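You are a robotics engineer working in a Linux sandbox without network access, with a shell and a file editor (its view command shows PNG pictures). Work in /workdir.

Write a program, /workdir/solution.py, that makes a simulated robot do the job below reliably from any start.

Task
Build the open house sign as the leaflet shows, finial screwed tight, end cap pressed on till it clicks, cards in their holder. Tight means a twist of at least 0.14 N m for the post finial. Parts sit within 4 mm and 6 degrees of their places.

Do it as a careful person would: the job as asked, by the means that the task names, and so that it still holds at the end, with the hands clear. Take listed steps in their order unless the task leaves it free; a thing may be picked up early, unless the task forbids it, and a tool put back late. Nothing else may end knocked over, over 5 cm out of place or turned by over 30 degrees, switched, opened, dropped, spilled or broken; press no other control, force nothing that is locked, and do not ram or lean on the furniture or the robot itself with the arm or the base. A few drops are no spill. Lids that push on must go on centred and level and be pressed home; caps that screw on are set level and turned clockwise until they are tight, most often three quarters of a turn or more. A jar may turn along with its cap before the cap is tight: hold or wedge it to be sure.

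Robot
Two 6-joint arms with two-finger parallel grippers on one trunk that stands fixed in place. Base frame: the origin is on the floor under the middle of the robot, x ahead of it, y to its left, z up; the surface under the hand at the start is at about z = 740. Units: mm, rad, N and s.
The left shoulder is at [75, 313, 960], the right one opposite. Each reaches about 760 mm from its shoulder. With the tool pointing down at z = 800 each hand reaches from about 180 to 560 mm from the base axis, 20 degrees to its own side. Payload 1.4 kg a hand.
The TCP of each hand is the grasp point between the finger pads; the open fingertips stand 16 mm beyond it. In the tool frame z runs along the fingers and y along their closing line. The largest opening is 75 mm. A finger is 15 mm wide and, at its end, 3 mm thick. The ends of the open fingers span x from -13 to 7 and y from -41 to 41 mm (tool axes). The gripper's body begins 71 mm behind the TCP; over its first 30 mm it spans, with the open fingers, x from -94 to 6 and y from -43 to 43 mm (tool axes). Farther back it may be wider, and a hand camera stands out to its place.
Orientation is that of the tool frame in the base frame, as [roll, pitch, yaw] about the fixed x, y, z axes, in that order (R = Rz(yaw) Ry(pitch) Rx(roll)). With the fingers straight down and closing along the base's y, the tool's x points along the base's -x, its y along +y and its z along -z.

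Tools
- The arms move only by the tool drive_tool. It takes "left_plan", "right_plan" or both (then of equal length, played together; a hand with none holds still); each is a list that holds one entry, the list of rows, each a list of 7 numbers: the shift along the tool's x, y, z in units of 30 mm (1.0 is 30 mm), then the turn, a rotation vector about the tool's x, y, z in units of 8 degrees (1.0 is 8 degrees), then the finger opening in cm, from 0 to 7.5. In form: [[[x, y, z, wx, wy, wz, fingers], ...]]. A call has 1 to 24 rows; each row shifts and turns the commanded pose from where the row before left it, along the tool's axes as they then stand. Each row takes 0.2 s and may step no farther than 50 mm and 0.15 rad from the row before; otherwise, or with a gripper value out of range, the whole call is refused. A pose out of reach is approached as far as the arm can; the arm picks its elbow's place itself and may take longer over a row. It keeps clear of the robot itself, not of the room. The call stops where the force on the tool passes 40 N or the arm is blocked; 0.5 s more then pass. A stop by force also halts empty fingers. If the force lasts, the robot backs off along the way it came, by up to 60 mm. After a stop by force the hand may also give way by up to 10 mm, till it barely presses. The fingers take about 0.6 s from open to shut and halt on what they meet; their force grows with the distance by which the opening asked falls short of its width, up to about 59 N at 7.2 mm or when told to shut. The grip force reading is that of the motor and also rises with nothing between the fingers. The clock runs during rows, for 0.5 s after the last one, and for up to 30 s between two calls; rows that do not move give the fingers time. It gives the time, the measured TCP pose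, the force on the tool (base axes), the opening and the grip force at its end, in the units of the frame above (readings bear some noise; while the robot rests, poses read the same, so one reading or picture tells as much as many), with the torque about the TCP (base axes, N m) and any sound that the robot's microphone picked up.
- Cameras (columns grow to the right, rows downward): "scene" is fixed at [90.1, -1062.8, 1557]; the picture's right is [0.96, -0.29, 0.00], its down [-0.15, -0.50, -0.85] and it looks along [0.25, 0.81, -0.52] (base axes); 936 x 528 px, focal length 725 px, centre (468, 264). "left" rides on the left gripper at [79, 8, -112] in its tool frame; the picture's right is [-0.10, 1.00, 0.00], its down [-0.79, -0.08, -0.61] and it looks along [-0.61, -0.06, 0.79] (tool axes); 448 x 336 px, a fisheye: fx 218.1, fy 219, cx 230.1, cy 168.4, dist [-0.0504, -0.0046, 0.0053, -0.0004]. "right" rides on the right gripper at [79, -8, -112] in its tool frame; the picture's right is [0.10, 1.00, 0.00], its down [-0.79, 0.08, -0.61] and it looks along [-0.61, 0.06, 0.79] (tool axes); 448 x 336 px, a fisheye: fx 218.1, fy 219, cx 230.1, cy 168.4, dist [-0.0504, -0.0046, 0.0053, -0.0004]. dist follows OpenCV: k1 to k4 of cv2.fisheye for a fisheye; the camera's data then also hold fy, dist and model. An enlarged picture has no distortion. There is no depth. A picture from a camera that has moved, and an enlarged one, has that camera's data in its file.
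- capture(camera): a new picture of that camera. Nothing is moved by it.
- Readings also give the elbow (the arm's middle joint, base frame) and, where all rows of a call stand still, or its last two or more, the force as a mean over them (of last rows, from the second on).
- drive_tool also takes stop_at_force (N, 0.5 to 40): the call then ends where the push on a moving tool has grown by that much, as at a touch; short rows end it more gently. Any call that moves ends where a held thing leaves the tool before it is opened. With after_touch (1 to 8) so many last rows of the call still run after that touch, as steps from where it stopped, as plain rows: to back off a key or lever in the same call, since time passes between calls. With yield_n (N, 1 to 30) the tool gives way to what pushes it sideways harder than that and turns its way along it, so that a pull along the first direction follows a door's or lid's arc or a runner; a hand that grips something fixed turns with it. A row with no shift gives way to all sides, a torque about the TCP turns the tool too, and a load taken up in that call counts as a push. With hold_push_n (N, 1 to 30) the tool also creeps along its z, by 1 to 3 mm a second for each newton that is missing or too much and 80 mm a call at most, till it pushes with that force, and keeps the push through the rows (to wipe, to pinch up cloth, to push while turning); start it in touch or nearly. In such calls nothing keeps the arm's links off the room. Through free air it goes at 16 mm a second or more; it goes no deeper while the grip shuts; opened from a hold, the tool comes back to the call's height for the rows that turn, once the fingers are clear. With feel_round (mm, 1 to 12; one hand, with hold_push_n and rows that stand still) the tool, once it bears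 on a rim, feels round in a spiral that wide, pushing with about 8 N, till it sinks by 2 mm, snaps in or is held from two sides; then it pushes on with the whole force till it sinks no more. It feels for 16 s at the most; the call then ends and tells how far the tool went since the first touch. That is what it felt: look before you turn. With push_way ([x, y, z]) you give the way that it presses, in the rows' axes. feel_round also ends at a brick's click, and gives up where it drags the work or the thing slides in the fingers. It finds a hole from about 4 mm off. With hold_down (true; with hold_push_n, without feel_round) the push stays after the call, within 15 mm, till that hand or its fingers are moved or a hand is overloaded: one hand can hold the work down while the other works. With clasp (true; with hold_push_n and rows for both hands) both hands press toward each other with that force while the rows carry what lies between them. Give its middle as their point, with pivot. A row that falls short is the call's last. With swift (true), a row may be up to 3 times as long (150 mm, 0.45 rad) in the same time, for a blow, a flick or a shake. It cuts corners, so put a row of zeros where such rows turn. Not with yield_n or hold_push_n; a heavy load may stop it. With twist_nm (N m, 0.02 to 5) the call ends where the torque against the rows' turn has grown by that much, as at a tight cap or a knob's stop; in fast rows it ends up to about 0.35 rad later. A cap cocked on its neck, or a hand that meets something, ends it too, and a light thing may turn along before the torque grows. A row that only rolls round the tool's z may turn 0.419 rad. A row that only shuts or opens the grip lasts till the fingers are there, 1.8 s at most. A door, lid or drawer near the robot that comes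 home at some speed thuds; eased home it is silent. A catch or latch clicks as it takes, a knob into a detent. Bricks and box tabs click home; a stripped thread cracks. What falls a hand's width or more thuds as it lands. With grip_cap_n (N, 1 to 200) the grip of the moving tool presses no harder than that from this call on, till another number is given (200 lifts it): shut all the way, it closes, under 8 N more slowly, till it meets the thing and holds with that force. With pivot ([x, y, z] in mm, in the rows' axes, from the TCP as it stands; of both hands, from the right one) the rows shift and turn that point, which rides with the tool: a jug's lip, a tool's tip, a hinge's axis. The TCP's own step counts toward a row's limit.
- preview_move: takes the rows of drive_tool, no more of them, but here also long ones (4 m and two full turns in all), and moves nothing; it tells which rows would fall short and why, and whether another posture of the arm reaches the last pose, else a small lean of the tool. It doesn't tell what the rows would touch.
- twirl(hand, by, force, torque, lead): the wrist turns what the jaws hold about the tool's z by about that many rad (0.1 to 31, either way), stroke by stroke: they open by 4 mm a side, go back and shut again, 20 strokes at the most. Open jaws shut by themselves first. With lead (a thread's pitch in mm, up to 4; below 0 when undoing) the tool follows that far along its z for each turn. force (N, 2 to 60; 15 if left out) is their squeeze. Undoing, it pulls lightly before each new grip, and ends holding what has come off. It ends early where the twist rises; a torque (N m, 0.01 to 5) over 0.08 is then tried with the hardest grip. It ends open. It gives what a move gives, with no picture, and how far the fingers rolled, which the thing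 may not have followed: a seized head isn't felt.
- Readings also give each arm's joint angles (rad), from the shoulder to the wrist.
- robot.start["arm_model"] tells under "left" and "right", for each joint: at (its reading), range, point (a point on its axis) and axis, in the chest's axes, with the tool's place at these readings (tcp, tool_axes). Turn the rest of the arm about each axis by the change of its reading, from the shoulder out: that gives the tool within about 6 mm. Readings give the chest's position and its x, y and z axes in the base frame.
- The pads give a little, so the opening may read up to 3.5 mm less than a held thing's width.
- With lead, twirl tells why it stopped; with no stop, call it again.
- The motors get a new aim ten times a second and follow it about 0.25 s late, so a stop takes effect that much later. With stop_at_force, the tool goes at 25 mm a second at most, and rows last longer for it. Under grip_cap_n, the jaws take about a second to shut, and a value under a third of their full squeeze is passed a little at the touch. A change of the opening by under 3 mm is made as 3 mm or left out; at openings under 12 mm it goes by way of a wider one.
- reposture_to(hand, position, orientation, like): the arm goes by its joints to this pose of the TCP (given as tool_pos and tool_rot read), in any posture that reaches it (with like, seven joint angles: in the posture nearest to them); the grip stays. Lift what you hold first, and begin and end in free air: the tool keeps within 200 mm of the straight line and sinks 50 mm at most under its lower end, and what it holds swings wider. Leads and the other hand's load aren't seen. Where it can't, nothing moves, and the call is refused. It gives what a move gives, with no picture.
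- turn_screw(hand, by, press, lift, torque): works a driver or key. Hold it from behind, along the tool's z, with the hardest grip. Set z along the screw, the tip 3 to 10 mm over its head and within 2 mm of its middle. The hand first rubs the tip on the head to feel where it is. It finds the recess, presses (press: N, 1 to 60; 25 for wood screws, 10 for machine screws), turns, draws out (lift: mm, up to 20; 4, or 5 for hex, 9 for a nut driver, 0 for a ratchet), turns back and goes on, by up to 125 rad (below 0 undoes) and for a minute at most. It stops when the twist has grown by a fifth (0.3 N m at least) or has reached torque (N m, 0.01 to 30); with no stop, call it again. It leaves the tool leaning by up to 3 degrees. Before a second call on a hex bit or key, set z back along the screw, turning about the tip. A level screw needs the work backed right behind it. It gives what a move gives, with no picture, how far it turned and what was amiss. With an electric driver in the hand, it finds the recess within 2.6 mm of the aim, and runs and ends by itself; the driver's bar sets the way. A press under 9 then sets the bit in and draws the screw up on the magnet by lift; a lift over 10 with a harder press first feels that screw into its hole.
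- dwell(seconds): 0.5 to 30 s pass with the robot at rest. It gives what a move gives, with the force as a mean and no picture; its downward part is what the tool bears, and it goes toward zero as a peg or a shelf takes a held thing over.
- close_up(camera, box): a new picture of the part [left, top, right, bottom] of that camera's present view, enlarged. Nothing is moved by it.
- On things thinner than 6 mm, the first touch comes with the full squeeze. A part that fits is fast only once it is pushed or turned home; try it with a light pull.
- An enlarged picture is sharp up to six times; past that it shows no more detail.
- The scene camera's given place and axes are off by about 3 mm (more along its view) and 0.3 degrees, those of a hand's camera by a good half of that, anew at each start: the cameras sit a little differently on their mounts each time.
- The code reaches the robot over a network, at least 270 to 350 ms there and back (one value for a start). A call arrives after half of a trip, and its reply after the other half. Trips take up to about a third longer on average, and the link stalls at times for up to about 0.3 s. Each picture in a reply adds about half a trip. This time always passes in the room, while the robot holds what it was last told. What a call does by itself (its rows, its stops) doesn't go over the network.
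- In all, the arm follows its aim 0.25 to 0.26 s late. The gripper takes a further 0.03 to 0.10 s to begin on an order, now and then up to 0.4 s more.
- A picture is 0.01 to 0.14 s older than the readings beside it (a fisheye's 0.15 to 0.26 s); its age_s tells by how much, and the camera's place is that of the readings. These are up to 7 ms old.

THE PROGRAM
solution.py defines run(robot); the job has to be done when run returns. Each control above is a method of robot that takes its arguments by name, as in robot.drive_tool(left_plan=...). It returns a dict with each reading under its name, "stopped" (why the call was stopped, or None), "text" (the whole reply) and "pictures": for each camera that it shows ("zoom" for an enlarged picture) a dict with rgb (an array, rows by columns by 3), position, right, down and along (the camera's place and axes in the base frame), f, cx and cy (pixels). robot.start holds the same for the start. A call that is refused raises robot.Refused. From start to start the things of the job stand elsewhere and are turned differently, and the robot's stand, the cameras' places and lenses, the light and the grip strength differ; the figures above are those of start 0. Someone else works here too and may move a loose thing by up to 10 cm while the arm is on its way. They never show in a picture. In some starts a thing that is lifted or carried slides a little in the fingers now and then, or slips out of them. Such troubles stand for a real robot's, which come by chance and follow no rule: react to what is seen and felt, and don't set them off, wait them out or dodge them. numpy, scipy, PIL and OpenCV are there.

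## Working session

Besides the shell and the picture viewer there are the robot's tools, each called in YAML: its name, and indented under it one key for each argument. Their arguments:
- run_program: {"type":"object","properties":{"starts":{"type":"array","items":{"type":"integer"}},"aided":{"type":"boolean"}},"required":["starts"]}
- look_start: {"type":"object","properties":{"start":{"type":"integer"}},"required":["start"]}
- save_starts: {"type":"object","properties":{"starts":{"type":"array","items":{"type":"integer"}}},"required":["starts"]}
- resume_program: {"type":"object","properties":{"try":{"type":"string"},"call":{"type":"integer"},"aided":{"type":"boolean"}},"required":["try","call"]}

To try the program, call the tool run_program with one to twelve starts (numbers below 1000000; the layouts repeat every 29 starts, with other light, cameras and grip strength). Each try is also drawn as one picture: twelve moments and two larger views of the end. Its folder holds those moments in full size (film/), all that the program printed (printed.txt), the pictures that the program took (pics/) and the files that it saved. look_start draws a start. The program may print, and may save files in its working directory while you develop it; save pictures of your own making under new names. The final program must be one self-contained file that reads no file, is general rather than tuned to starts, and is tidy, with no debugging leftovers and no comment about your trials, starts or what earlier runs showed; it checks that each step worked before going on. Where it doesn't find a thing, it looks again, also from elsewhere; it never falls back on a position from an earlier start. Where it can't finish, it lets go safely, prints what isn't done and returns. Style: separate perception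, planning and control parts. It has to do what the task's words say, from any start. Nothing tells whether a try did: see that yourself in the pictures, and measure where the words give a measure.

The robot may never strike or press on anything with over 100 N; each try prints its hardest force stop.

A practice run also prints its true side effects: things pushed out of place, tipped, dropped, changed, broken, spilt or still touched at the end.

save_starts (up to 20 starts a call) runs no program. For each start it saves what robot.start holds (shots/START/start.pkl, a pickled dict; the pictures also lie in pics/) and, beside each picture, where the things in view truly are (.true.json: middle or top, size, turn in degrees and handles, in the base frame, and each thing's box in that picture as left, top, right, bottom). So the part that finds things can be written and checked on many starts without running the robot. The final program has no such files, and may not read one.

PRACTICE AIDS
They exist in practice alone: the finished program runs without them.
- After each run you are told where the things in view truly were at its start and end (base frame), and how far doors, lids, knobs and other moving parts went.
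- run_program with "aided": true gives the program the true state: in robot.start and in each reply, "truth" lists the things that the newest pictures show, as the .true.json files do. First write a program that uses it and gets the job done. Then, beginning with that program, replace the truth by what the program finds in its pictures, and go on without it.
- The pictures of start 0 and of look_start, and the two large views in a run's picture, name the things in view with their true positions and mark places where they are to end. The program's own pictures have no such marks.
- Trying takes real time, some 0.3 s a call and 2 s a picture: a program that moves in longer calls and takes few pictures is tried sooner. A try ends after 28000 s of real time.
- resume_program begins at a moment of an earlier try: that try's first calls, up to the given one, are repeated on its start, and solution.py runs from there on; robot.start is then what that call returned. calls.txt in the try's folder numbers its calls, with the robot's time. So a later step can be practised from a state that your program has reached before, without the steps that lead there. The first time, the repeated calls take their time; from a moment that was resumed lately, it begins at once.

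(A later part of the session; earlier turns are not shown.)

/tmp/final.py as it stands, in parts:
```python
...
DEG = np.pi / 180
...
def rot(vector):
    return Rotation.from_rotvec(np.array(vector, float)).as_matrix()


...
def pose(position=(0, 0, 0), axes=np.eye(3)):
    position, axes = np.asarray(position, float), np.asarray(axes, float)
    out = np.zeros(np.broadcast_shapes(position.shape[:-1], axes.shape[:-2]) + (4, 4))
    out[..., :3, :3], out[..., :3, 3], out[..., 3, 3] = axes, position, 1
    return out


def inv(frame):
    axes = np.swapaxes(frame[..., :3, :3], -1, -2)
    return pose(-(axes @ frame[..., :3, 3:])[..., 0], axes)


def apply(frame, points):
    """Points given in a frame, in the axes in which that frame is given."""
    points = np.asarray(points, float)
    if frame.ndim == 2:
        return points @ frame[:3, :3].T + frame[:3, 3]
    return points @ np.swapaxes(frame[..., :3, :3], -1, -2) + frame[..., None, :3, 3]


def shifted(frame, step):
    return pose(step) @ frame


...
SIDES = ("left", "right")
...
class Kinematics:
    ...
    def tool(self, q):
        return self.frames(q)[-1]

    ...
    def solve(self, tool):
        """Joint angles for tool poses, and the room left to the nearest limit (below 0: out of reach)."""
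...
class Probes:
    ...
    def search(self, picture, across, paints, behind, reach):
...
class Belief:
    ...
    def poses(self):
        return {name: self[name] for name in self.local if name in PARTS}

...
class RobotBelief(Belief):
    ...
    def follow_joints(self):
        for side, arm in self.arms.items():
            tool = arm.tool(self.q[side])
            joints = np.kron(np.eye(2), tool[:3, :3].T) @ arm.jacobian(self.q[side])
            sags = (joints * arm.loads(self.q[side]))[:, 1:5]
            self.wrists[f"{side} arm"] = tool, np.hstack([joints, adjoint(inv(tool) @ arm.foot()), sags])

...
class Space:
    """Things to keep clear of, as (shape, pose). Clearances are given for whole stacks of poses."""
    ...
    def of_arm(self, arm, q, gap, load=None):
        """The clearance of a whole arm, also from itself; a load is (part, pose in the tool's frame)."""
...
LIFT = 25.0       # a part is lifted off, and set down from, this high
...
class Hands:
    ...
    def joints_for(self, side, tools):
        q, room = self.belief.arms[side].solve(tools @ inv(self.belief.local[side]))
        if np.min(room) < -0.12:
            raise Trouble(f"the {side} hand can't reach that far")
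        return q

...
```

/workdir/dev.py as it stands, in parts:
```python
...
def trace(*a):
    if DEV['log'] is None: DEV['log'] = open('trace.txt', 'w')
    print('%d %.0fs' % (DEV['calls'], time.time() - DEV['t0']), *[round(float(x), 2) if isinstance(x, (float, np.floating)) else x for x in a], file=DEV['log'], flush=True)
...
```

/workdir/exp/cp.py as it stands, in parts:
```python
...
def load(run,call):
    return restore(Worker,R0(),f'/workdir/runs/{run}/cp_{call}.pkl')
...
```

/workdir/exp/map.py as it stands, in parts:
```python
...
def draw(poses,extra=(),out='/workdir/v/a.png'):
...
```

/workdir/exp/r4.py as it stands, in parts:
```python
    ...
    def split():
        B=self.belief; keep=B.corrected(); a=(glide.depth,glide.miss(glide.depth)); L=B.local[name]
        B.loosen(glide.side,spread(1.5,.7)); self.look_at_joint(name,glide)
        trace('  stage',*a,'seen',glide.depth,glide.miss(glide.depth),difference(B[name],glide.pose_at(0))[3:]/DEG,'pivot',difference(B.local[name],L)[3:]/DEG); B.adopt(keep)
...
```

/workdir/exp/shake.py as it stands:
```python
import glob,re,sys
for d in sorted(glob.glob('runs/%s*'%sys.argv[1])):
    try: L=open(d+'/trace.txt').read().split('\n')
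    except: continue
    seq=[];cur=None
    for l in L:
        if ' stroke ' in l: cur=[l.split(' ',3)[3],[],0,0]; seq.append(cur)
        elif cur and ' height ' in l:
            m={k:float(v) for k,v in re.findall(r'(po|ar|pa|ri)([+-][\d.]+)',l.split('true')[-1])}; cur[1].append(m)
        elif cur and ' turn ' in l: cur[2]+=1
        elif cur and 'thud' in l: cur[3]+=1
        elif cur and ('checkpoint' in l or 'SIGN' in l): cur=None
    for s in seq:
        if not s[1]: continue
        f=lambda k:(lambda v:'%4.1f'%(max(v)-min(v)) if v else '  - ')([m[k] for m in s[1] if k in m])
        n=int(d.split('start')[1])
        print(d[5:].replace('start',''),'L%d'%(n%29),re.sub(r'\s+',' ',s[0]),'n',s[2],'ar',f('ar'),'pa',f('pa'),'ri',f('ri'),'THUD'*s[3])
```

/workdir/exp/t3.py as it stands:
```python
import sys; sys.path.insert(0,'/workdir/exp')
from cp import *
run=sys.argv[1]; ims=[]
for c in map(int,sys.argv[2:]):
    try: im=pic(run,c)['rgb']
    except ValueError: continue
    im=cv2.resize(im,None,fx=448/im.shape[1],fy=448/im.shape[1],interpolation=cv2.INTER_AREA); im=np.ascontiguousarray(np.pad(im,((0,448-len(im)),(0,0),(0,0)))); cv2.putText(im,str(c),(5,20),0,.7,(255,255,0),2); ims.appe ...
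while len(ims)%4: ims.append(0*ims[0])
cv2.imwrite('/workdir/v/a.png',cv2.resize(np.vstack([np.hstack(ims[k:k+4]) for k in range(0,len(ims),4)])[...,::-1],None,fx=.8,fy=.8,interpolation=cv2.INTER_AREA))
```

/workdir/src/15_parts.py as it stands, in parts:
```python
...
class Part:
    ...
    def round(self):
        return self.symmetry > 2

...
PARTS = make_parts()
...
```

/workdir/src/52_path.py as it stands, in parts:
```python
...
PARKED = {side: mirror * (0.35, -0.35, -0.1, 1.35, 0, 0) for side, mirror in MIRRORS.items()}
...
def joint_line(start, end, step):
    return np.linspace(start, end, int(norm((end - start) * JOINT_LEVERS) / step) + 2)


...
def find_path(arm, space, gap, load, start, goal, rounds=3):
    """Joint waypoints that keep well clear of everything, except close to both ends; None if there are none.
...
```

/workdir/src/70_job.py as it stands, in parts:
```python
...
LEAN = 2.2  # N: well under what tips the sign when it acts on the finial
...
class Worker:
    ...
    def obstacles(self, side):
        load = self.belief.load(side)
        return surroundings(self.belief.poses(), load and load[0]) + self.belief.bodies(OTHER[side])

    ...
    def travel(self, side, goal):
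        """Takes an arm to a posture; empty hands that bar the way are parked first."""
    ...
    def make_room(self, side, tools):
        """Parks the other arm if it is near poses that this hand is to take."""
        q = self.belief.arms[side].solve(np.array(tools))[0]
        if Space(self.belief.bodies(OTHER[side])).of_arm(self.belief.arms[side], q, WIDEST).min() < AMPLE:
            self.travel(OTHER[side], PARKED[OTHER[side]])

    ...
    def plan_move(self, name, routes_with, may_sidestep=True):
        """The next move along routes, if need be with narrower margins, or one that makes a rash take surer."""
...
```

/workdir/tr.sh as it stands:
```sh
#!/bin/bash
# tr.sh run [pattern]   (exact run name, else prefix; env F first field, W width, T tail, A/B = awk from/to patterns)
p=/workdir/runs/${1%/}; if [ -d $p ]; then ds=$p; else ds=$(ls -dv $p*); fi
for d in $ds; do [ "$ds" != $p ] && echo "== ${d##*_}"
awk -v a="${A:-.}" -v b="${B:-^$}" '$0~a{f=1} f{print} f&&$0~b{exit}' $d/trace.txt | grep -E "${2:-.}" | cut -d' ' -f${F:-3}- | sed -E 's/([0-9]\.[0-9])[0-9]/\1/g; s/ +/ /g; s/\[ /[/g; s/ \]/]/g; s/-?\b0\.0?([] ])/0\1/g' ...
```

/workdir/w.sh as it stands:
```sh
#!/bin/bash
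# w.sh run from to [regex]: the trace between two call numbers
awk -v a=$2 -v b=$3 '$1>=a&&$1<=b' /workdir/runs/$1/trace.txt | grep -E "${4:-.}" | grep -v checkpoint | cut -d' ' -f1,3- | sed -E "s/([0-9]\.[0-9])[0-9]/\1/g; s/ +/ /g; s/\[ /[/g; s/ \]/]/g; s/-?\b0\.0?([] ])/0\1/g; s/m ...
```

```bash
cd /workdir; W=250 ./tr.sh 057 END | paste - -; python3 exp/shake.py 057; cat > exp/lean.py <<'E'
import re,glob,sys
for d in sorted(glob.glob('runs/%s*'%sys.argv[1])):
    out=[]
    for l in open(d+'/trace.txt'):
        if ' stroke ' in l: out.append('|'+' '.join(l.split()[5:9]))
        m=re.search(r' (turn|height) .*LEAN \[ *(\S+) +(\S+)',l)
        if m:
            x,y=round(float(m[2])),round(float(m[3])); out.append((f'({x},{y})' if m[1]=='height' else f'{x},{y}')+'*'*('z93' in l))
    print(d[-3:],' '.join(out)[:230])
E
python3 exp/lean.py 057; grep -E "MOVE|TROUBLE|WHERE|PLACED" runs/057_start230/trace.txt | cut -c1-200 | head -50
```

```text
== start224	END undone [] true po+1.1 ar+3.1 pa-2.2 ri+1.0z929
== start225	END undone [] true po+0.6 ar+1.8 pa+0.8 ri+0.1z929
== start226	END undone [] true po+1.0 ar+2.0 pa-0.2 ri+0.5z929
== start227	END undone [] true po+1.0 ar+3.0 pa+0.8 ri-0.5z929
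== start228	END undone [] true po+1.1 ar0 pa-0.2 ri+1.5z929
== start229	END undone [] true po+1.0 ar+1.0 pa-2.2 ri+1.5z929
== start230	END undone ['holder', 'cards'] true ar+2.7 pa+6.5 ri-3.6z2
== start231	END undone [] true po+1.0 ar+2.0 pa+0.8 ri+2.5z929
== start232	END undone [] true po+0 ar+4.0 pa-1.2 ri+0.5z929
== start233	END undone [] true po+1.0 ar+2.0 pa-0.2 ri-0.5z929
== start234	END undone [] true po+0.9 ar-0.4 pa+0.1 ri+1.2z929
== start235	END undone [] true po+1.0 ar+2.0 pa+0.8 ri+1.5z929
057_224 L21 left 4.27 100.0 [-0.98 -0. -0.17 9. ] n 27 ar  2.0 pa  1.3 ri  1.9 
057_225 L22 left 4.34 100.0 [-0.98 -0. -0.17 9. ] n 27 ar  0.8 pa  1.4 ri  2.3 
057_226 L23 left 4.3 100.0 [-0.94 -0. -0.34 9. ] n 28 ar  0.0 pa  1.0 ri  2.0 
057_227 L24 left 4.21 110.0 [-0.87 -0. -0.5 9. ] n 20 ar  0.0 pa  0.0 ri  0.0 
057_228 L25 left 4.43 100.0 [-1. 0. 0. 9.] n 27 ar  1.0 pa  1.0 ri  1.0 
057_229 L26 left 4.3 100.0 [-0.94 -0. -0.34 9. ] n 25 ar  1.0 pa  1.0 ri  0.0 
057_230 L27 left 4.28 110.0 [-1. -0. -0. 9.] n 23 ar  3.2 pa  9.8 ri  2.2 
057_231 L28 left 4.27 100.0 [-0.94 -0. -0.34 9. ] n 27 ar  0.0 pa  0.0 ri  1.0 THUD
057_231 L28 left 5.34 100.0 [-0.98 -0. -0.17 9. ] n 3 ar  0.0 pa  0.0 ri  0.0 
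057_232 L0 left 4.29 110.0 [-0.87 -0. -0.5 9. ] n 3 ar  3.0 pa  6.0 ri  2.0 
057_232 L0 left 4.39 110.0 [-0.87 -0. -0.5 9. ] n 21 ar  0.0 pa  0.0 ri  1.0 
057_233 L1 left 4.57 110.0 [-1. -0. -0. 9.] n 24 ar  1.0 pa  0.0 ri  2.0 
057_234 L2 left 4.54 100.0 [-1. -0. -0. 9.] n 25 ar  1.5 pa  1.0 ri  1.0 
057_235 L3 left 4.26 110.0 [-0.87 -0. -0.5 9. ] n 22 ar  1.0 pa  2.0 ri  2.0 
224 |100.0 [-0.98 -0. -0.17 (2,1) (2,1) (2,1) (2,1) 2,-1 2,-1 2,-1 (2,-1) 2,-1 2,1 2,-1 (2,-1) 2,-1 2,-1 2,-1 (2,-1) 2,-1 2,-1 2,-1 (2,-1) (2,-1) (2,-2) (2,-1) (2,1)
225 |100.0 [-0.98 -0. -0.17 (3,2) (3,2) (3,2) (3,2) 2,1 2,2 2,2 (2,1) 3,2 2,2 2,2 (3,0) 2,1 3,2 2,1 (2,-1) 2,2 2,2 2,1 (2,-2) (2,-2) (2,-2) (2,-2) (2,-2)
226 |100.0 [-0.94 -0. -0.34 (2,-2) (2,-2) (2,-2) (2,-2) 2,-3 3,0 3,-1 (2,-1) 3,0 3,1 3,1 (2,-1) 3,0 3,0 3,0 (2,-1) 3,0 3,0 3,0 (2,-1) (2,-1) (2,-1) (2,-2) (2,-1) (2,-1)
227 |110.0 [-0.87 -0. -0.5 (2,1) (2,1) (2,1) (2,0) 2,0 2,0 0,0* (2,0) 2,0 2,0 0,0* (2,0) 2,-1 1,0* 2,0 (2,0) 1,0* 0,0* 2,-1 (2,-1) (2,0) (2,0)
228 |100.0 [-1. 0. 0. (2,3) (2,3) (2,3) (2,3) 0,2* 2,2* 0,2* (2,1) 0,0* 2,1 2,2 (2,1) 2,2 2,3 2,3 (2,3) 2,3 2,3 2,3 (2,2) (2,3) (2,3) (2,2) (2,-1)
229 |100.0 [-0.94 -0. -0.34 (2,1) (2,1) (2,1) (2,1) 2,1 1,1* 1,1* (2,0) 2,0 1,0* 2,0 (2,0) 2,0 1,0 1,0* (2,0) 2,0 2,1 2,0 (2,0) (2,0) (2,0) (2,0) (2,0)
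230 |110.0 [-1. -0. -0. (2,0) (2,0) (2,0) (2,0) 0,-2* 2,0 2,1 (1,-1) 2,0 2,0 2,0 (1,-1) 1,-1 2,0 1,-1 (2,-2) 1,-1 2,-1 1,-1 (2,-2) (1,-1) (2,-2) (2,-2)
231 |100.0 [-0.94 -0. -0.34 (2,0)* (2,0)* (2,0)* (2,0)* 2,0* 2,0* 2,0* (2,0)* 2,0* 2,0* 2,1* (2,0)* 2,0* 2,1* 2,0* (2,0)* 2,1* 2,0* 2,1* (2,0)* (2,0)* (2,0)* (2,0)* (2,-1)* (2,0) |100.0 [-0.98 -0. -0.17 (2,1) (2,1) (2,1) (2,0) 0,0* 0,
232 |110.0 [-0.87 -0. -0.5 (3,2) (3,2) (3,3) (3,3) 2,2* 1,2* 0,2* (3,0) |110.0 [-0.87 -0. -0.5 (3,1) (3,1) (3,2) (3,2) 2,0 1,1* 2,1 (3,0) 2,0 2,1 3,1 (3,1) 3,0 2,0 2,0 (3,0) 3,-1 2,-1 3,-1 (3,-1) (3,-1) (3,-1)
233 |110.0 [-1. -0. -0. (2,1) (2,1) (2,1) (2,1) 1,1* 2,2 2,2 (2,2) 2,2 3,3 3,3 (2,2) 2,2 2,3 3,3 (2,3) 2,3 3,3 3,3 (2,3) (2,1) (2,2) (2,1)
234 |100.0 [-1. -0. -0. (2,-1) (2,-1) (2,-1) (2,-1) 2,0 2,0 2,0 (2,0) 2,2 1,1 2,0 (2,-1) 2,-1 2,0 2,0 (2,-1) 2,0 2,-1 2,-2 (2,-2) (2,-1) (1,-3) (1,-3) (2,-1)
235 |110.0 [-0.87 -0. -0.5 (2,2) (2,2) (2,1) (2,1) 2,1 2,0 1,1* (2,0) 2,0 2,-1 2,0 (2,0) 2,0 2,-1 2,-1 (2,-1) 2,-1* 2,-1 2,-1 (2,-1) (2,-1) (2,-1) (2,-1)
91 570s MOVE post take right 2.33 2.06  
95 589s TROUBLE the post isn't where it should lie
95 589s WHERE install make_move take come_up check_lying
210 829s MOVE post take right 3.11 2.84  
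223 845s MOVE post place right 0.26 inf  
257 923s PLACED post -0.3 0.34 0.6
257 979s MOVE arm take right 6.0 3.58  
272 1014s MOVE arm place right 1.96 inf  
329 1176s TROUBLE the right hand can't reach that far
329 1176s WHERE install make_move place seat push_home press_to aims <genexpr> joints joints_for
369 1237s MOVE arm reseat left 0.46 4.22 1.34 0.87
401 1287s PLACED arm 0.02 1.91 1.29
459 1460s MOVE peg take right 17.44 4.39  
473 1482s MOVE peg place right 10.56 inf  
513 1552s PLACED peg -0.45 0.34 0.52
518 1563s MOVE panel take left 10.58 0.09  
535 1590s MOVE panel hand over left 10.48 inf  
555 1634s MOVE panel place right 1.95 inf  
648 1816s PLACED panel -0.93 0.73 0.47
648 1816s MOVE cap take right 5.52 3.83  
663 1833s MOVE cap place right 1.44 inf  
722 1978s PLACED cap 0.01 0.06 0.06
728 1990s MOVE rider take right 3.59 3.16  
746 2020s MOVE rider place right 0.1 inf  
779 2086s PLACED rider -0.28 0.45 0.31
784 2093s MOVE finial take right 5.72 3.63  
798 2110s MOVE finial place right 2.09 inf  
844 2208s PLACED finial 5.73 0.15 0.12
1073 2920s MOVE panel reseat right 2.32 -3.24 0.94 0.05
1104 2964s PLACED panel 2.0 0.31 0.72
1104 2973s MOVE holder take right 16.07 1.83  
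1118 2994s MOVE holder set down right 13.99 inf  
1122 3024s TROUBLE a move was stopped: stopped in row 19 (right hand): the force on the tool passed its limit at 40 N (the readings are from after the stop); the commanded pose is now the measured one
1122 3024s WHERE install make_move set_down travel go_if_free go drive
1209 3260s TROUBLE the base isn't found
1209 3260s WHERE
1296 3472s TROUBLE the base isn't found
1296 3472s WHERE
1380 3698s TROUBLE the base isn't found
1380 3698s WHERE
1464 3908s TROUBLE the base isn't found
1464 3908s WHERE
1548 4125s TROUBLE the base isn't found
1548 4125s WHERE
1632 4337s TROUBLE the base isn't found
1632 4337s WHERE
```

```bash
cd /workdir && ./w.sh 057_start230 1104 1130 | cut -c1-330; sed -n 1115,1128p runs/057_start230/calls.txt; python3 exp/t3.py 057_start230 1115 1116 1117 1118; cat src/20_kin.py
```

```text
1104 #398 base+++++++ n1555 f62 w64 0.2mm 0.0deg
1104 #399 panel n313 f56 w44 0.1mm 0.0deg
1104 SIGN {panel: 2.0/0.3} true po+0.2 ar+3.9 pa+1.6 ri+0.6z929
1104 PLACED panel 2.0 0.3 0.7
1104 MOVE holder take right 16.0 1.8 
1108 #400 base+++++++ n0 f0 w0
1108 #401 holder n179 f66 w36 1.7mm 0.2deg
1109 steer -30.0 [0.3 -0.6 2.7] [0.3 -0.5 0]
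1110 steer -16 [0.8 -0.9 0.1] [0.3 -0.5 0]
1111 steer -6 [0 -1.5 0.2] [0.3 -0.4 0]
1113 #402 base+++++++ n0 f0 w0
1113 #403 holder n180 f64 w40 1.1mm 0.2deg
1114 steer 0 [0.2 -0.9 0] [0.3 -0.5 0.1]
1115 gap 25.3 26.0
1118 #404 base+++++++ n0 f0 w0
1118 #405 holder n159 f60 w32 0.9mm 0.4deg
1118 held [2.0 0.2 0 0.1 0 0.4]
1118 MOVE holder set down right 13.9 inf 
1121 TEXT drive_tool heard: thud thud thud | stops so far: 1 the hardest at 40 N | stopped in row 19 (right ha
1122 TEXT reposture_to stops so far: 1 the hardest at 40 N
1122 TROUBLE a move was stopped: stopped in row 19 (right hand): the force on the tool passed its limit at 40 
1122 WHERE set_down travel go_if_free go drive
1123 TEXT drive_tool stops so far: 1 the hardest at 40 N
1124 TEXT drive_tool stops so far: 1 the hardest at 40 N
1124 LAG [22.6 4.6 -3.2 0.6 -5.6 1.0] [0.6 0.5 0 1.1 0 -0.5] [-8.5 -2.1 1.1]
1125 TEXT reposture_to stops so far: 1 the hardest at 40 N
1126 TEXT drive_tool stops so far: 1 the hardest at 40 N
1126 LAG [35.8 2.6 -5.6 -0.1 -9.1 1.3] [0.6 0.5 0 1.1 0.1 -0.4] [-4.5 3.6 5.4]
1127 TEXT reposture_to stops so far: 1 the hardest at 40 N
1128 TEXT drive_tool stops so far: 1 the hardest at 40 N
1129 TEXT drive_tool stops so far: 1 the hardest at 40 N
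1115 1976.2 s drive_tool
1116 1978.2 s drive_tool
1117 1978.6 s capture
1118 1979.1 s close_up
1119 1986.1 s drive_tool
1120 1992.3 s drive_tool
1121 1996.8 s drive_tool
1122 1997.8 s reposture_to
1123 1999.0 s drive_tool
1124 2002.1 s drive_tool
1125 2003.2 s reposture_to
1126 2004.8 s drive_tool
1127 2006.0 s reposture_to
1128 2011.6 s drive_tool
# ======================================================================================
# Models: the robot
# ======================================================================================

SIDES = ("left", "right")
OTHER = dict(zip(SIDES, SIDES[::-1]))
WIDEST = 75.0
FINGERTIP = 16.0
CAMERA_SPOT = (79, 0, -112)


def boxes(*ends):
    shape = Shape()
    for low, high in ends:
        shape.solid(corners(low, high), ANY)
    return shape


def make_finger(side):
    """A finger of the shut gripper, in the tool's frame."""
    def cut(z, x_low, x_high, y_low, y_high):
        return [(x, side * y, z) for x in (x_low, x_high) for y in (y_low, y_high)]

    cuts = [cut(FINGERTIP, -5, 6, 0, 3), cut(-8, -28, 6.5, 0, 6.5), cut(-44, -70, 7, 0, 20), cut(-55, -96, 7, 0, 25),
            cut(-74, -96, 8, 0, 26)]
    finger = Shape()
    for near, far in zip(cuts, cuts[1:]):
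        finger.solid(np.array(near + far, float), BLACK)
    return finger


FINGERS = {side: make_finger(side) for side in (-1, 1)}
PALM = boxes(((-94, -48, -92), (11, 48, -68)), ((-74, -30, -200), (-14, 30, -90)))
CAMERA_BOOM = boxes(((-14, -12, -135), (80, 12, -118)), ((76, -21, -138), (104, 21, -106)))
LIMBS = {
    1: boxes(((-42, -45, -60), (42, 45, 305))),
    2: boxes(((-40, -45, -40), (60, 45, 90)), ((40, -35, 28), (278, 35, 92))),
    3: boxes(((-32, -42, -32), (45, 42, 70)), ((36, -42, -25), (112, 42, 100))),
}
STAND = (boxes(((-140, -490, 0), (170, 490, 860)), ((-140, -490, 860), (130, 490, 900)),
               ((-110, -55, 900), (60, 55, 1500)), ((-110, -90, 1500), (220, 90, 1900))), pose())


def axis_turns(axis, angles):
    i, j = (axis + 1) % 3, (axis + 2) % 3
    out = np.zeros(np.shape(angles) + (3, 3))
    out[..., axis, axis] = 1
    out[..., i, i] = out[..., j, j] = np.cos(angles)
    out[..., j, i] = np.sin(angles)
    out[..., i, j] = -out[..., j, i]
    return out


def hand_bodies(tool, gap, boom=True):
    fingers = [(finger, tool @ pose(side * gap / 2 * Y)) for side, finger in FINGERS.items()]
    return fingers + [(PALM, tool)] + [(CAMERA_BOOM, tool)] * boom


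class Kinematics:
    """One arm. Its six angles are zero with the upper arm upright and the tool pointing ahead.

    flaws says how the arm differs from its drawing: the offsets of the six joints, the twist of
    its foot, and how far joints 2 to 5 sag for each N m. With no flaws it is the arm as read.
    """

    AXES = (2, 1, 1, 1, 2, 0)
    LINKS = np.array([[0, 0, 0], [20, 0, 0], [0, 0, 264], [245, 0, 60], [74, 0, 0], [0, 0, 0]], float)
    TOOL = pose((166.3, 0, -44), rot(Y * np.pi / 2))
    WEIGHTS = ((1, 14.4, (0, 0, 132)), (2, 9.6, (122, 0, 54)), (3, 4.6, (58, 0, 54)), (4, 3.9, (0, 0, 0)),
               (5, 5.4, (75, 0, 0)))
    STIFFNESS = np.array([400, 400, 400, 17, 17, 17]) * 1000  # N mm for each rad
    READ_ZERO = np.array([0, 0, np.pi / 2, 0, np.pi / 2, 0])
    READ_INDEX = [0, 1, 3, 4, 5, 6]
    LEAST_FOLD = 0.2

    def __init__(self, side, start):
        model = start["arm_model"][side]
        mirror = -1 if side == "left" else 1
        self.origin = np.array(start["chest position"]) + np.array(model["point"][0]) * (1, 1, 0)
        self.signs = np.array([mirror, 1, 1, 1, -mirror, mirror])
        ends = self.angles(np.transpose(model["range"]))
        self.low, self.high = ends.min(0), ends.max(0)
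        self.straight = -np.arctan2(self.LINKS[3, 0], self.LINKS[3, 2])
        self.low[2] = self.straight + self.LEAST_FOLD
        self.flaws = np.zeros(16)
        self.shunned = []  # postures in which the present step has gone wrong

    def angles(self, readings):
        return (np.array(readings)[..., self.READ_INDEX] - self.READ_ZERO) * self.signs

    def foot(self):
        return pose(self.origin) @ screw(self.flaws[6:12])

    def chain(self, angles):
        frame, out = self.foot(), []
        for j, axis in enumerate(self.AXES):
            frame = frame @ pose(self.LINKS[j], axis_turns(axis, angles[..., j]))
            out.append(frame)
        return out + [frame @ self.TOOL]

    def loads(self, q):
        """The torques (N m) that the arm's weight puts on its joints."""
        frames, torques = self.chain(q), np.zeros(q.shape)
        for link, weight, at in self.WEIGHTS:
            centre = (frames[link] @ pose(at))[..., :3, 3]
            for j in range(1, min(link, 4) + 1):
                lever, axis = centre - frames[j][..., :3, 3], frames[j][..., :3, self.AXES[j]]
                torques[..., j] += weight / 1000 * (lever[..., 0] * axis[..., 1] - lever[..., 1] * axis[..., 0])
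        return torques

    def play(self, q):
        """How far the joints truly are from their readings."""
        return self.flaws[:6] + self.loads(q) * np.r_[0, self.flaws[12:], 0] if self.flaws.any() else 0.0

    def frames(self, q):
        """The frames of the six links and of the tool."""
        q = np.asarray(q, float)
        return self.chain(q + self.play(q))

    def tool(self, q):
        return self.frames(q)[-1]

    def bodies(self, q, gap, boom=True):
        frames = self.frames(q)
        return [(shape, frames[link]) for link, shape in LIMBS.items()] + hand_bodies(frames[-1], gap, boom)

    def jacobian(self, q, point=None):
        """The tool's twist (shift of a point or the TCP, then turn) for a unit turn of each joint."""
        frames = self.frames(q)
        point = frames[-1][..., :3, 3] if point is None else point
        return np.stack([np.concatenate([np.cross(f[..., :3, a], point - f[..., :3, 3]), f[..., :3, a]], -1)
                         for f, a in zip(frames, self.AXES)], -1)

    def compliance(self, q, point):
        """How far a point that moves with the tool gives way for each newton."""
        levers = self.jacobian(q, point)[..., :3, :]
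        return levers / self.STIFFNESS @ np.swapaxes(levers, -1, -2)

    def solve(self, tool):
        """Joint angles for tool poses, and the room left to the nearest limit (below 0: out of reach)."""
        wrist = inv(self.foot()) @ tool @ inv(self.TOOL)
        at = wrist[..., :3, 3]
        yaw = np.arctan2(at[..., 1], at[..., 0])
        axes = axis_turns(2, -yaw) @ wrist[..., :3, :3]
        pitch = np.arctan2(-axes[..., 2, 0], axes[..., 0, 0])
        bend = np.arcsin(np.clip(axes[..., 1, 0], -1, 1))
        roll = np.arctan2(-axes[..., 1, 2], axes[..., 1, 1])
        out = np.hypot(at[..., 0], at[..., 1]) - self.LINKS[1, 0] - self.LINKS[4, 0] * np.cos(pitch)
        up = at[..., 2] + self.LINKS[4, 0] * np.sin(pitch)
        upper, fore = self.LINKS[2, 2], norm(self.LINKS[3])
        cosine = (out ** 2 + up ** 2 - upper ** 2 - fore ** 2) / (2 * upper * fore)
        fold = np.arccos(np.clip(cosine, -1, np.cos(0.8 * self.LEAST_FOLD)))
        shoulder = np.arctan2(out, up) - np.arctan2(fore * np.sin(fold), upper + fore * np.cos(fold))
        elbow = fold + self.straight
        angles = np.stack([yaw, shoulder, elbow, wrap(pitch - shoulder - elbow), bend, roll], -1)
        q = angles - self.play(angles - self.play(angles))
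        below = q - self.low
        below[..., 2] = np.cos(self.LEAST_FOLD) - cosine
        return q, np.minimum(below, self.high - q).min(-1)
```

View /workdir/v/a.png

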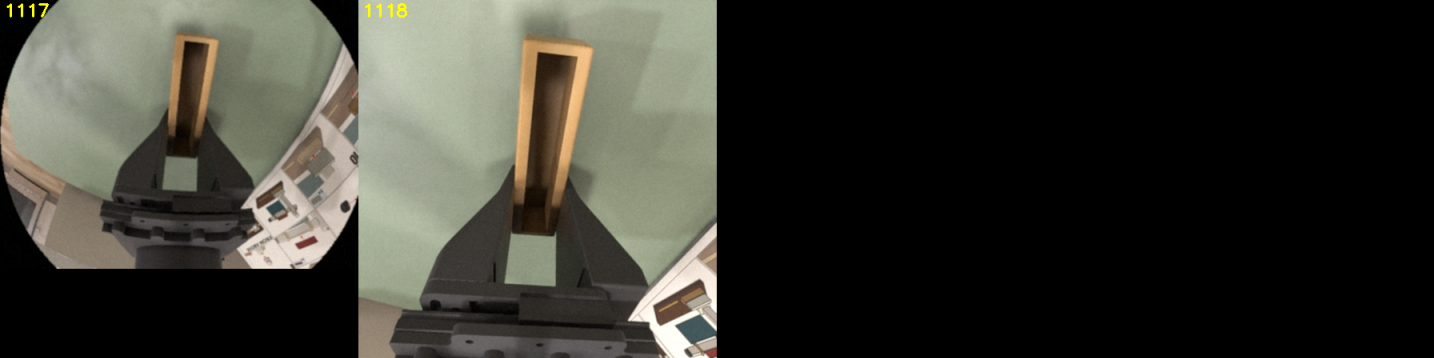

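```bash
cd /workdir && cat > exp/t11.py <<'E'
import sys,time; sys.path.insert(0,'/workdir/exp')
from cp import *
from map import draw
os.chdir('/tmp'); w=load('057_start230',1118); B=w.belief; name='holder'; side='right'
move=w.plan_move(name,functools.partial(w.routes,name)); print(move.kind,move.cost,move.part)
arm=B.arms[side]; goal=w.hands.joints_for(side,shifted(move.part,LIFT*Z)@inv(B.local[name]))
print('left q',B.q['left'],B['left'][:3,3])
for parked in (0,1):
    if parked: B.q['left']=PARKED['left']; B.follow_joints()
    space=Space(w.obstacles(side)); gap=B.gap[side]; load_=B.load(side)
    path=find_path(arm,space,gap,load_,B.q[side],goal); print(np.array(path))
    trail=np.vstack([B.q[side],*(joint_line(*leg,40)[1:] for leg in zip([B.q[side],*path],path))])
    room=space.of_arm(arm,trail,gap,load_)
    sign=Space([(PARTS[n].shape,B[n]) for n in w.built])
    for q,r,s in zip(trail,room,sign.of_arm(arm,trail,gap,load_)): print(q,arm.tool(q)[:3,3],arm.tool(q)[:3,2],'%.0f %.0f'%(r,s))
draw(B.poses(),[(name,T@B.local[name]) for T in arm.tool(trail)])
for n in w.built: print(n,apply(B[n],PARTS[n].shape.middle))
E
python3 exp/t11.py
```

```text
set down 13.987046828773408 [[  -0.5     0.87    0.    310.  ]
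 [  -0.87   -0.5    -0.   -175.  ]
 [   0.      0.      1.    740.  ]
 [   0.      0.      0.      1.  ]]
left q [-1.14  0.43  0.25 -0.11  0.64 -1.82] [ 336.93 -189.13  977.78]
[[-0.38  0.02 -0.2   0.54 -0.16 -0.31]
 [ 0.07  0.16  0.44  0.96  0.   -1.04]
 [ 0.58  0.51  0.42  0.62  0.01 -0.53]]
[-0.4   1.08 -0.61  1.07  0.    0.7 ] [ 494.6  -462.37  784.27] [ 0.01  0.01 -1.  ] 23 25
[-0.4   1.01 -0.58  1.03 -0.01  0.63] [ 502.41 -470.13  810.93] [ 0.08 -0.04 -1.  ] 25 25
[-0.4   0.93 -0.55  1.   -0.02  0.56] [ 508.81 -477.42  838.35] [ 0.15 -0.08 -0.98] 25 25
[-0.39  0.85 -0.53  0.96 -0.03  0.49] [ 513.77 -484.21  866.48] [ 0.22 -0.12 -0.97] 25 25
[-0.39  0.78 -0.5   0.92 -0.04  0.42] [ 517.22 -490.47  895.25] [ 0.29 -0.16 -0.94] 25 25
[-0.39  0.7  -0.47  0.88 -0.05  0.34] [ 519.11 -496.15  924.59] [ 0.36 -0.21 -0.91] 25 25
[-0.39  0.63 -0.44  0.85 -0.07  0.27] [ 519.38 -501.22  954.42] [ 0.42 -0.25 -0.87] 25 25
[-0.39  0.55 -0.41  0.81 -0.08  0.2 ] [ 517.97 -505.65  984.67] [ 0.48 -0.28 -0.83] 25 25
[-0.39  0.47 -0.38  0.77 -0.09  0.13] [ 514.82 -509.39 1015.23] [ 0.54 -0.32 -0.78] 25 25
[-0.39  0.4  -0.35  0.73 -0.1   0.05] [ 509.87 -512.41 1045.99] [ 0.59 -0.36 -0.72] 25 25
[-0.39  0.32 -0.32  0.7  -0.11 -0.02] [ 503.09 -514.68 1076.84] [ 0.64 -0.39 -0.66] 25 25
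[-0.38  0.25 -0.29  0.66 -0.13 -0.09] [ 494.41 -516.15 1107.64] [ 0.69 -0.42 -0.59] 25 25
[-0.38  0.17 -0.26  0.62 -0.14 -0.16] [ 483.79 -516.81 1138.25] [ 0.72 -0.45 -0.52] 25 25
[-0.38  0.09 -0.23  0.58 -0.15 -0.24] [ 471.22 -516.63 1168.51] [ 0.76 -0.47 -0.45] 25 25
[-0.38  0.02 -0.2   0.54 -0.16 -0.31] [ 456.67 -515.59 1198.27] [ 0.78 -0.5  -0.37] 25 25
[-0.33  0.03 -0.13  0.59 -0.14 -0.39] [ 461.38 -493.39 1153.08] [ 0.76 -0.42 -0.49] 25 25
[-0.28  0.05 -0.06  0.64 -0.13 -0.47] [ 460.55 -469.92 1109.94] [ 0.72 -0.35 -0.6 ] 25 25
[-0.23  0.07  0.01  0.68 -0.11 -0.55] [ 454.38 -445.95 1069.24] [ 0.66 -0.27 -0.7 ] 25 25
[-0.18  0.08  0.08  0.73 -0.09 -0.64] [ 443.16 -422.22 1031.32] [ 0.58 -0.2  -0.79] 25 25
[-0.13  0.1   0.15  0.78 -0.07 -0.72] [ 427.28 -399.37  996.48] [ 0.48 -0.14 -0.86] 25 25
[-0.08  0.11  0.22  0.82 -0.05 -0.8 ] [ 407.18 -377.98  964.95] [ 0.37 -0.09 -0.92] 25 25
[-0.03  0.13  0.29  0.87 -0.04 -0.88] [ 383.38 -358.56  936.94] [ 0.25 -0.05 -0.97] 25 25
[ 0.02  0.14  0.37  0.92 -0.02 -0.96] [ 356.42 -341.5   912.6 ] [ 0.13 -0.02 -0.99] 15 25
[ 0.07  0.16  0.44  0.96  0.   -1.04] [ 326.87 -327.14  892.05] [-0.  0. -1.] 19 25
[ 0.13  0.2   0.44  0.92  0.   -0.98] [ 333.05 -307.06  879.89] [-0.  0. -1.] 12 24
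[ 0.19  0.25  0.43  0.88  0.   -0.91] [ 337.31 -286.26  867.36] [-0.  0. -1.] -2 25
[ 0.26  0.29  0.43  0.83  0.   -0.85] [ 339.58 -264.92  854.5 ] [-0.  0. -1.] -7 25
[ 0.32  0.34  0.43  0.79  0.01 -0.79] [ 339.81 -243.27  841.32] [-0.  0. -1.] -10 16
[ 0.39  0.38  0.43  0.75  0.01 -0.72] [ 337.98 -221.5   827.84] [-0.  0. -1.] -10 5
[ 0.45  0.42  0.43  0.7   0.01 -0.66] [ 334.07 -199.85  814.1 ] [-0.  0. -1.] -13 12
[ 0.52  0.47  0.42  0.66  0.01 -0.59] [ 328.1  -178.53  800.12] [-0.  0. -1.] -20 22
[ 0.58  0.51  0.42  0.62  0.01 -0.53] [ 320.11 -157.75  785.93] [-0.  0. -1.] -22 25
[[-0.13  0.55 -0.58  1.15  0.05  0.45]
 [ 0.61  0.54 -0.42  1.44  0.01 -0.5 ]
 [ 0.58  0.51  0.42  0.62  0.01 -0.53]]
[-0.4   1.08 -0.61  1.07  0.    0.7 ] [ 494.6  -462.37  784.27] [ 0.01  0.01 -1.  ] 23 25
[-0.36  1.01 -0.61  1.08  0.01  0.67] [ 506.2  -448.44  818.28] [ 0.07 -0.01 -1.  ] 17 17
[-0.32  0.93 -0.6   1.09  0.02  0.63] [ 515.02 -433.03  852.42] [ 0.13 -0.02 -0.99] 25 25
[-0.28  0.85 -0.6   1.11  0.02  0.6 ] [ 520.95 -416.42  886.5 ] [ 0.19 -0.03 -0.98] 25 25
[-0.25  0.78 -0.6   1.12  0.03  0.56] [ 523.92 -398.9   920.35] [ 0.25 -0.03 -0.97] 25 25
[-0.21  0.7  -0.59  1.13  0.04  0.52] [ 523.87 -380.77  953.79] [ 0.3  -0.03 -0.95] 25 25
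[-0.17  0.62 -0.59  1.14  0.04  0.49] [ 520.82 -362.33  986.65] [ 0.36 -0.02 -0.93] 25 25
[-0.13  0.55 -0.58  1.15  0.05  0.45] [ 514.78 -343.87 1018.77] [ 0.42 -0.01 -0.91] 25 25
[-0.06  0.55 -0.57  1.18  0.04  0.36] [ 505.24 -312.85 1011.92] [ 0.38  0.02 -0.93] 25 25
[ 0.02  0.55 -0.55  1.21  0.04  0.26] [ 493.82 -283.62 1005.73] [ 0.34  0.04 -0.94] 22 22
[ 0.09  0.54 -0.53  1.24  0.04  0.17] [ 480.81 -256.23 1000.18] [ 0.29  0.06 -0.95] 23 23
[ 0.16  0.54 -0.52  1.27  0.03  0.07] [ 466.45 -230.69  995.24] [ 0.25  0.07 -0.97] 24 24
[ 0.24  0.54 -0.5   1.29  0.03 -0.02] [ 450.99 -206.99  990.88] [ 0.2   0.07 -0.98] 25 25
[ 0.31  0.54 -0.49  1.32  0.03 -0.12] [ 434.64 -185.07  987.04] [ 0.16  0.07 -0.99] 25 25
[ 0.39  0.54 -0.47  1.35  0.02 -0.21] [ 417.58 -164.86  983.7 ] [ 0.11  0.06 -0.99] 25 25
[ 0.46  0.54 -0.45  1.38  0.02 -0.31] [ 399.96 -146.27  980.8 ] [ 0.07  0.05 -1.  ] 25 25
[ 0.54  0.54 -0.44  1.41  0.02 -0.4 ] [ 381.9  -129.22  978.28] [ 0.03  0.03 -1.  ] 25 25
[ 0.61  0.54 -0.42  1.44  0.01 -0.5 ] [ 363.48 -113.61  976.12] [-0.  0. -1.] 25 25
[ 0.61  0.53 -0.34  1.35  0.01 -0.5 ] [ 365.36 -114.04  955.77] [-0.  0. -1.] 25 25
[ 0.61  0.53 -0.25  1.27  0.01 -0.5 ] [ 365.83 -115.43  935.35] [-0. -0. -1.] 25 25
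[ 0.6   0.53 -0.17  1.19  0.01 -0.51] [ 364.88 -117.75  915.01] [-0. -0. -1.] 25 25
[ 0.6   0.53 -0.08  1.11  0.01 -0.51] [ 362.53 -120.99  894.88] [-0. -0. -1.] 25 25
[ 0.6   0.52  0.    1.03  0.01 -0.51] [ 358.78 -125.12  875.09] [-0. -0. -1.] 25 25
[ 0.59  0.52  0.09  0.94  0.01 -0.51] [ 353.65 -130.1   855.79] [-0. -0. -1.] 24 24
[ 0.59  0.52  0.17  0.86  0.01 -0.52] [ 347.17 -135.91  837.1 ] [-0. -0. -1.] 19 19
[ 0.59  0.52  0.25  0.78  0.01 -0.52] [ 339.39 -142.48  819.15] [-0. -0. -1.] 18 18
[ 0.58  0.52  0.34  0.7   0.01 -0.52] [ 330.35 -149.78  802.06] [-0.  0. -1.] 23 23
[ 0.58  0.51  0.42  0.62  0.01 -0.53] [ 320.11 -157.75  785.93] [-0.  0. -1.] 25 25
base [ 461.74 -184.39  768.  ]
post [ 511.34 -111.52  857.77]
arm [ 484.06 -195.04  907.38]
peg [518.76 -90.93 919.03]
panel [ 478.7  -211.18  862.46]
cap [ 444.44 -313.83  903.09]
rider [ 478.62 -211.61  928.62]
finial [ 511.15 -112.47  973.22]
```

View /workdir/v/a.png

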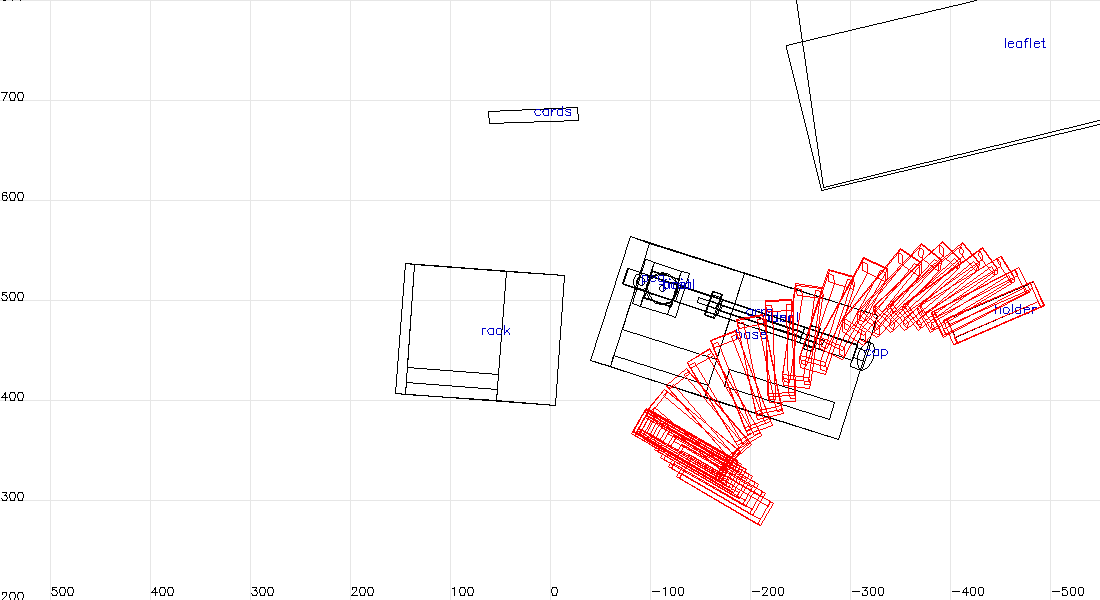

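```bash
cd /workdir && cat > exp/t12.py <<'E'
import sys,time; sys.path.insert(0,'/workdir/exp')
from cp import *
os.chdir('/tmp'); w=load('057_start230',1118); B=w.belief; name='holder'; side='right'; H=w.hands
t=time.time(); move=w.plan_move(name,functools.partial(w.routes,name)); print('plan',time.time()-t)
print('aim-q',{s:H.aim[s]-B.q[s] for s in SIDES})
cur={s:H.drawn[s].tool(H.aim[s]) for s in SIDES}
sign=Space([(PARTS[n].shape,B[n]) for n in w.built])
H.robot.drive_tool=None
def call(c,**k):
    global t
    print('CALL %.1f'%(time.time()-t)); 
    for s in SIDES:
        for i,r in enumerate(k.get(s+'_plan',[[]])[0]):
            r=np.array(r); cur[s]=cur[s]@pose(r[:3]*30,rot(r[3:6]*8*DEG)); q,room=H.drawn[s].solve(cur[s]); B.q[s]=q
            print(s[0],i+1,q,cur[s][:3,3].round(),'%.0f'%sign.of_arm(B.arms[s],q[None],B.gap[s],B.load(s))[0],'%.2f'%room)
    B.follow_joints(); H.reply={'stopped':None,'left_contact_force':[0,0,0],'right_contact_force':[0,0,0]}; t=time.time()
H.call=call; H.check_free=lambda s:None; H.lags=lambda s:False
tool=lambda d:shifted(move.part,-d*Z)@inv(B.local[name])
w.make_room(side,[tool(-LIFT),tool(0)]); w.travel(side,H.joints_for(side,tool(-LIFT)))
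E
python3 exp/t12.py; grep -E "^112[1-6] " runs/057_start230/trace.txt | cut -c1-400
```

```text
plan 1.1140623092651367
aim-q {'left': array([-0.  ,  0.01,  0.  , -0.02,  0.01, -0.01]), 'right': array([ 0.  , -0.  ,  0.  ,  0.01,  0.01,  0.  ])}
CALL 1.1
l 1 [-1.07  0.4   0.23 -0.04  0.61 -1.73] [ 377. -160.  984.] 25 0.33
l 2 [-1.01  0.36  0.22  0.02  0.58 -1.65] [ 399. -136.  992.] 25 0.41
l 3 [-0.94  0.33  0.2   0.08  0.55 -1.57] [ 418. -110. 1001.] 25 0.49
l 4 [-0.88  0.29  0.19  0.15  0.52 -1.49] [ 435.  -82. 1009.] 25 0.57
l 5 [-0.81  0.26  0.17  0.21  0.5  -1.42] [ 450.  -53. 1017.] 25 0.64
l 6 [-0.75  0.23  0.16  0.27  0.47 -1.34] [ 461.  -23. 1026.] 25 0.72
l 7 [-0.69  0.19  0.14  0.34  0.44 -1.26] [ 470.    7. 1034.] 25 0.80
l 8 [-0.62  0.16  0.13  0.4   0.41 -1.18] [ 477.   39. 1043.] 25 0.87
l 9 [-0.56  0.12  0.11  0.46  0.39 -1.1 ] [ 480.   70. 1051.] 25 0.85
l 10 [-0.49  0.09  0.1   0.53  0.36 -1.02] [ 480.  101. 1060.] 25 0.84
l 11 [-0.43  0.06  0.08  0.59  0.33 -0.94] [ 478.  132. 1068.] 25 0.82
l 12 [-0.36  0.02  0.07  0.65  0.3  -0.86] [ 473.  163. 1077.] 25 0.81
l 13 [-0.3  -0.01  0.05  0.72  0.27 -0.78] [ 465.  192. 1085.] 25 0.79
l 14 [-0.23 -0.05  0.04  0.78  0.25 -0.7 ] [ 455.  220. 1093.] 25 0.75
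l 15 [-0.17 -0.08  0.02  0.84  0.22 -0.62] [ 442.  246. 1101.] 25 0.69
l 16 [-0.1  -0.11  0.01  0.91  0.19 -0.54] [ 428.  271. 1109.] 25 0.63
l 17 [-0.04 -0.15 -0.01  0.97  0.16 -0.47] [ 411.  294. 1116.] 25 0.56
l 18 [ 0.03 -0.18 -0.02  1.03  0.14 -0.39] [ 393.  315. 1123.] 25 0.50
l 19 [ 0.09 -0.22 -0.04  1.1   0.11 -0.31] [ 373.  333. 1130.] 25 0.44
l 20 [ 0.16 -0.25 -0.06  1.16  0.08 -0.23] [ 352.  349. 1137.] 25 0.37
l 21 [ 0.22 -0.28 -0.07  1.23  0.05 -0.15] [ 330.  363. 1142.] 25 0.31
l 22 [ 0.29 -0.32 -0.09  1.29  0.03 -0.07] [ 307.  374. 1148.] 25 0.25
l 23 [ 0.35 -0.35 -0.1   1.35 -0.    0.01] [ 284.  382. 1153.] 25 0.18
l 24 [ 0.35 -0.35 -0.1   1.35 -0.    0.01] [ 284.  382. 1153.] 25 0.18
CALL 0.5
r 1 [-0.38  1.04 -0.61  1.09  0.02  0.69] [ 513. -446.  804.] 19 0.23
r 2 [-0.36  1.01 -0.62  1.1   0.03  0.66] [ 518. -438.  821.] 18 0.22
r 3 [-0.34  0.97 -0.61  1.1   0.03  0.64] [ 523. -430.  838.] 18 0.23
r 4 [-0.32  0.93 -0.61  1.11  0.04  0.63] [ 527. -422.  855.] 25 0.23
r 5 [-0.3   0.9  -0.61  1.11  0.04  0.61] [ 531. -414.  872.] 25 0.23
r 6 [-0.28  0.86 -0.61  1.12  0.04  0.59] [ 533. -406.  889.] 25 0.23
r 7 [-0.27  0.82 -0.61  1.13  0.05  0.57] [ 535. -397.  906.] 25 0.23
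r 8 [-0.25  0.78 -0.6   1.13  0.05  0.55] [ 536. -388.  923.] 25 0.23
r 9 [-0.23  0.74 -0.6   1.14  0.05  0.54] [ 537. -379.  940.] 22 0.23
r 10 [-0.21  0.71 -0.6   1.14  0.06  0.52] [ 536. -369.  956.] 23 0.24
r 11 [-0.19  0.67 -0.6   1.15  0.06  0.5 ] [ 535. -360.  973.] 25 0.24
r 12 [-0.17  0.63 -0.6   1.15  0.06  0.48] [ 534. -351.  989.] 25 0.24
r 13 [-0.15  0.59 -0.59  1.16  0.06  0.46] [ 531. -342. 1005.] 25 0.24
r 14 [-0.13  0.55 -0.59  1.17  0.07  0.45] [ 528. -332. 1021.] 25 0.24
r 15 [-0.1   0.55 -0.58  1.18  0.06  0.4 ] [ 523. -317. 1017.] 25 0.25
r 16 [-0.06  0.55 -0.57  1.19  0.05  0.35] [ 518. -303. 1013.] 25 0.25
r 17 [-0.02  0.55 -0.57  1.21  0.05  0.3 ] [ 512. -288. 1010.] 25 0.26
r 18 [ 0.02  0.55 -0.56  1.22  0.05  0.26] [ 506. -274. 1007.] 23 0.26
r 19 [ 0.05  0.55 -0.55  1.24  0.05  0.21] [ 500. -260. 1004.] 23 0.27
r 20 [ 0.09  0.55 -0.54  1.25  0.05  0.16] [ 493. -246. 1001.] 24 0.28
r 21 [ 0.13  0.55 -0.53  1.27  0.05  0.11] [ 486. -233.  999.] 25 0.27
r 22 [ 0.16  0.55 -0.53  1.28  0.04  0.07] [ 478. -220.  996.] 24 0.26
r 23 [ 0.2   0.55 -0.52  1.29  0.04  0.02] [ 470. -208.  994.] 25 0.24
r 24 [ 0.24  0.55 -0.51  1.31  0.04 -0.03] [ 462. -197.  992.] 25 0.23
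CALL 0.0
r 1 [ 0.28  0.55 -0.5   1.32  0.04 -0.08] [ 454. -185.  990.] 25 0.21
r 2 [ 0.31  0.55 -0.49  1.34  0.04 -0.12] [ 446. -175.  988.] 25 0.20
r 3 [ 0.35  0.55 -0.49  1.35  0.03 -0.17] [ 437. -164.  986.] 25 0.18
r 4 [ 0.39  0.54 -0.48  1.37  0.03 -0.22] [ 428. -154.  985.] 25 0.17
r 5 [ 0.42  0.54 -0.47  1.38  0.03 -0.27] [ 419. -145.  983.] 25 0.16
r 6 [ 0.46  0.54 -0.46  1.39  0.03 -0.31] [ 410. -135.  982.] 25 0.14
r 7 [ 0.5   0.54 -0.45  1.41  0.03 -0.36] [ 401. -127.  981.] 25 0.13
r 8 [ 0.54  0.54 -0.44  1.42  0.03 -0.41] [ 392. -118.  980.] 25 0.11
r 9 [ 0.57  0.54 -0.44  1.44  0.02 -0.46] [ 382. -110.  978.] 25 0.10
r 10 [ 0.61  0.54 -0.43  1.45  0.02 -0.5 ] [ 373. -102.  977.] 25 0.09
r 11 [ 0.61  0.54 -0.34  1.36  0.03 -0.5 ] [ 377. -101.  957.] 25 0.18
r 12 [ 0.6   0.54 -0.26  1.27  0.03 -0.5 ] [ 377. -102.  936.] 25 0.26
r 13 [ 0.6   0.53 -0.18  1.19  0.03 -0.51] [ 376. -104.  916.] 25 0.34
r 14 [ 0.6   0.53 -0.09  1.11  0.03 -0.51] [ 374. -107.  896.] 25 0.43
r 15 [ 0.59  0.53 -0.01  1.03  0.02 -0.51] [ 370. -111.  876.] 25 0.51
r 16 [ 0.59  0.53  0.08  0.95  0.02 -0.52] [ 365. -116.  857.] 24 0.59
r 17 [ 0.59  0.52  0.16  0.86  0.02 -0.52] [ 358. -122.  838.] 19 0.67
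r 18 [ 0.59  0.52  0.25  0.78  0.02 -0.52] [ 350. -129.  820.] 17 0.75
r 19 [ 0.58  0.52  0.33  0.7   0.02 -0.52] [ 341. -136.  803.] 22 0.84
r 20 [ 0.58  0.52  0.41  0.62  0.02 -0.53] [ 331. -144.  787.] 25 0.92
r 21 [ 0.58  0.52  0.41  0.62  0.02 -0.53] [ 331. -144.  787.] 25 0.92
1121 3022s TEXT drive_tool heard: thud, thud, thud | stops so far: 1, the hardest at 40 N | stopped in row 19 (right hand): the force on the tool passed its limit at 40 N (the readings are from after the stop); the commanded pose is now the measured one
1122 3024s TEXT reposture_to stops so far: 1, the hardest at 40 N
1122 3024s TROUBLE a move was stopped: stopped in row 19 (right hand): the force on the tool passed its limit at 40 N (the readings are from after the stop); the commanded pose is now the measured one
1122 3024s WHERE install make_move set_down travel go_if_free go drive
1122 3024s checkpoint trouble
1123 3026s TEXT drive_tool stops so far: 1, the hardest at 40 N
1124 3032s TEXT drive_tool stops so far: 1, the hardest at 40 N
1124 3032s LAG [22.6   4.62 -3.23  0.68 -5.66  1.03] [ 0.6   0.53 -0.01  1.12  0.06 -0.5 ] [-8.5, -2.1, 1.1]
1125 3035s TEXT reposture_to stops so far: 1, the hardest at 40 N
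1126 3038s TEXT drive_tool stops so far: 1, the hardest at 40 N
1126 3038s LAG [35.81  2.6  -5.69 -0.16 -9.13  1.38] [ 0.6   0.53 -0.01  1.16  0.11 -0.49] [-4.5, 3.6, 5.4]
```

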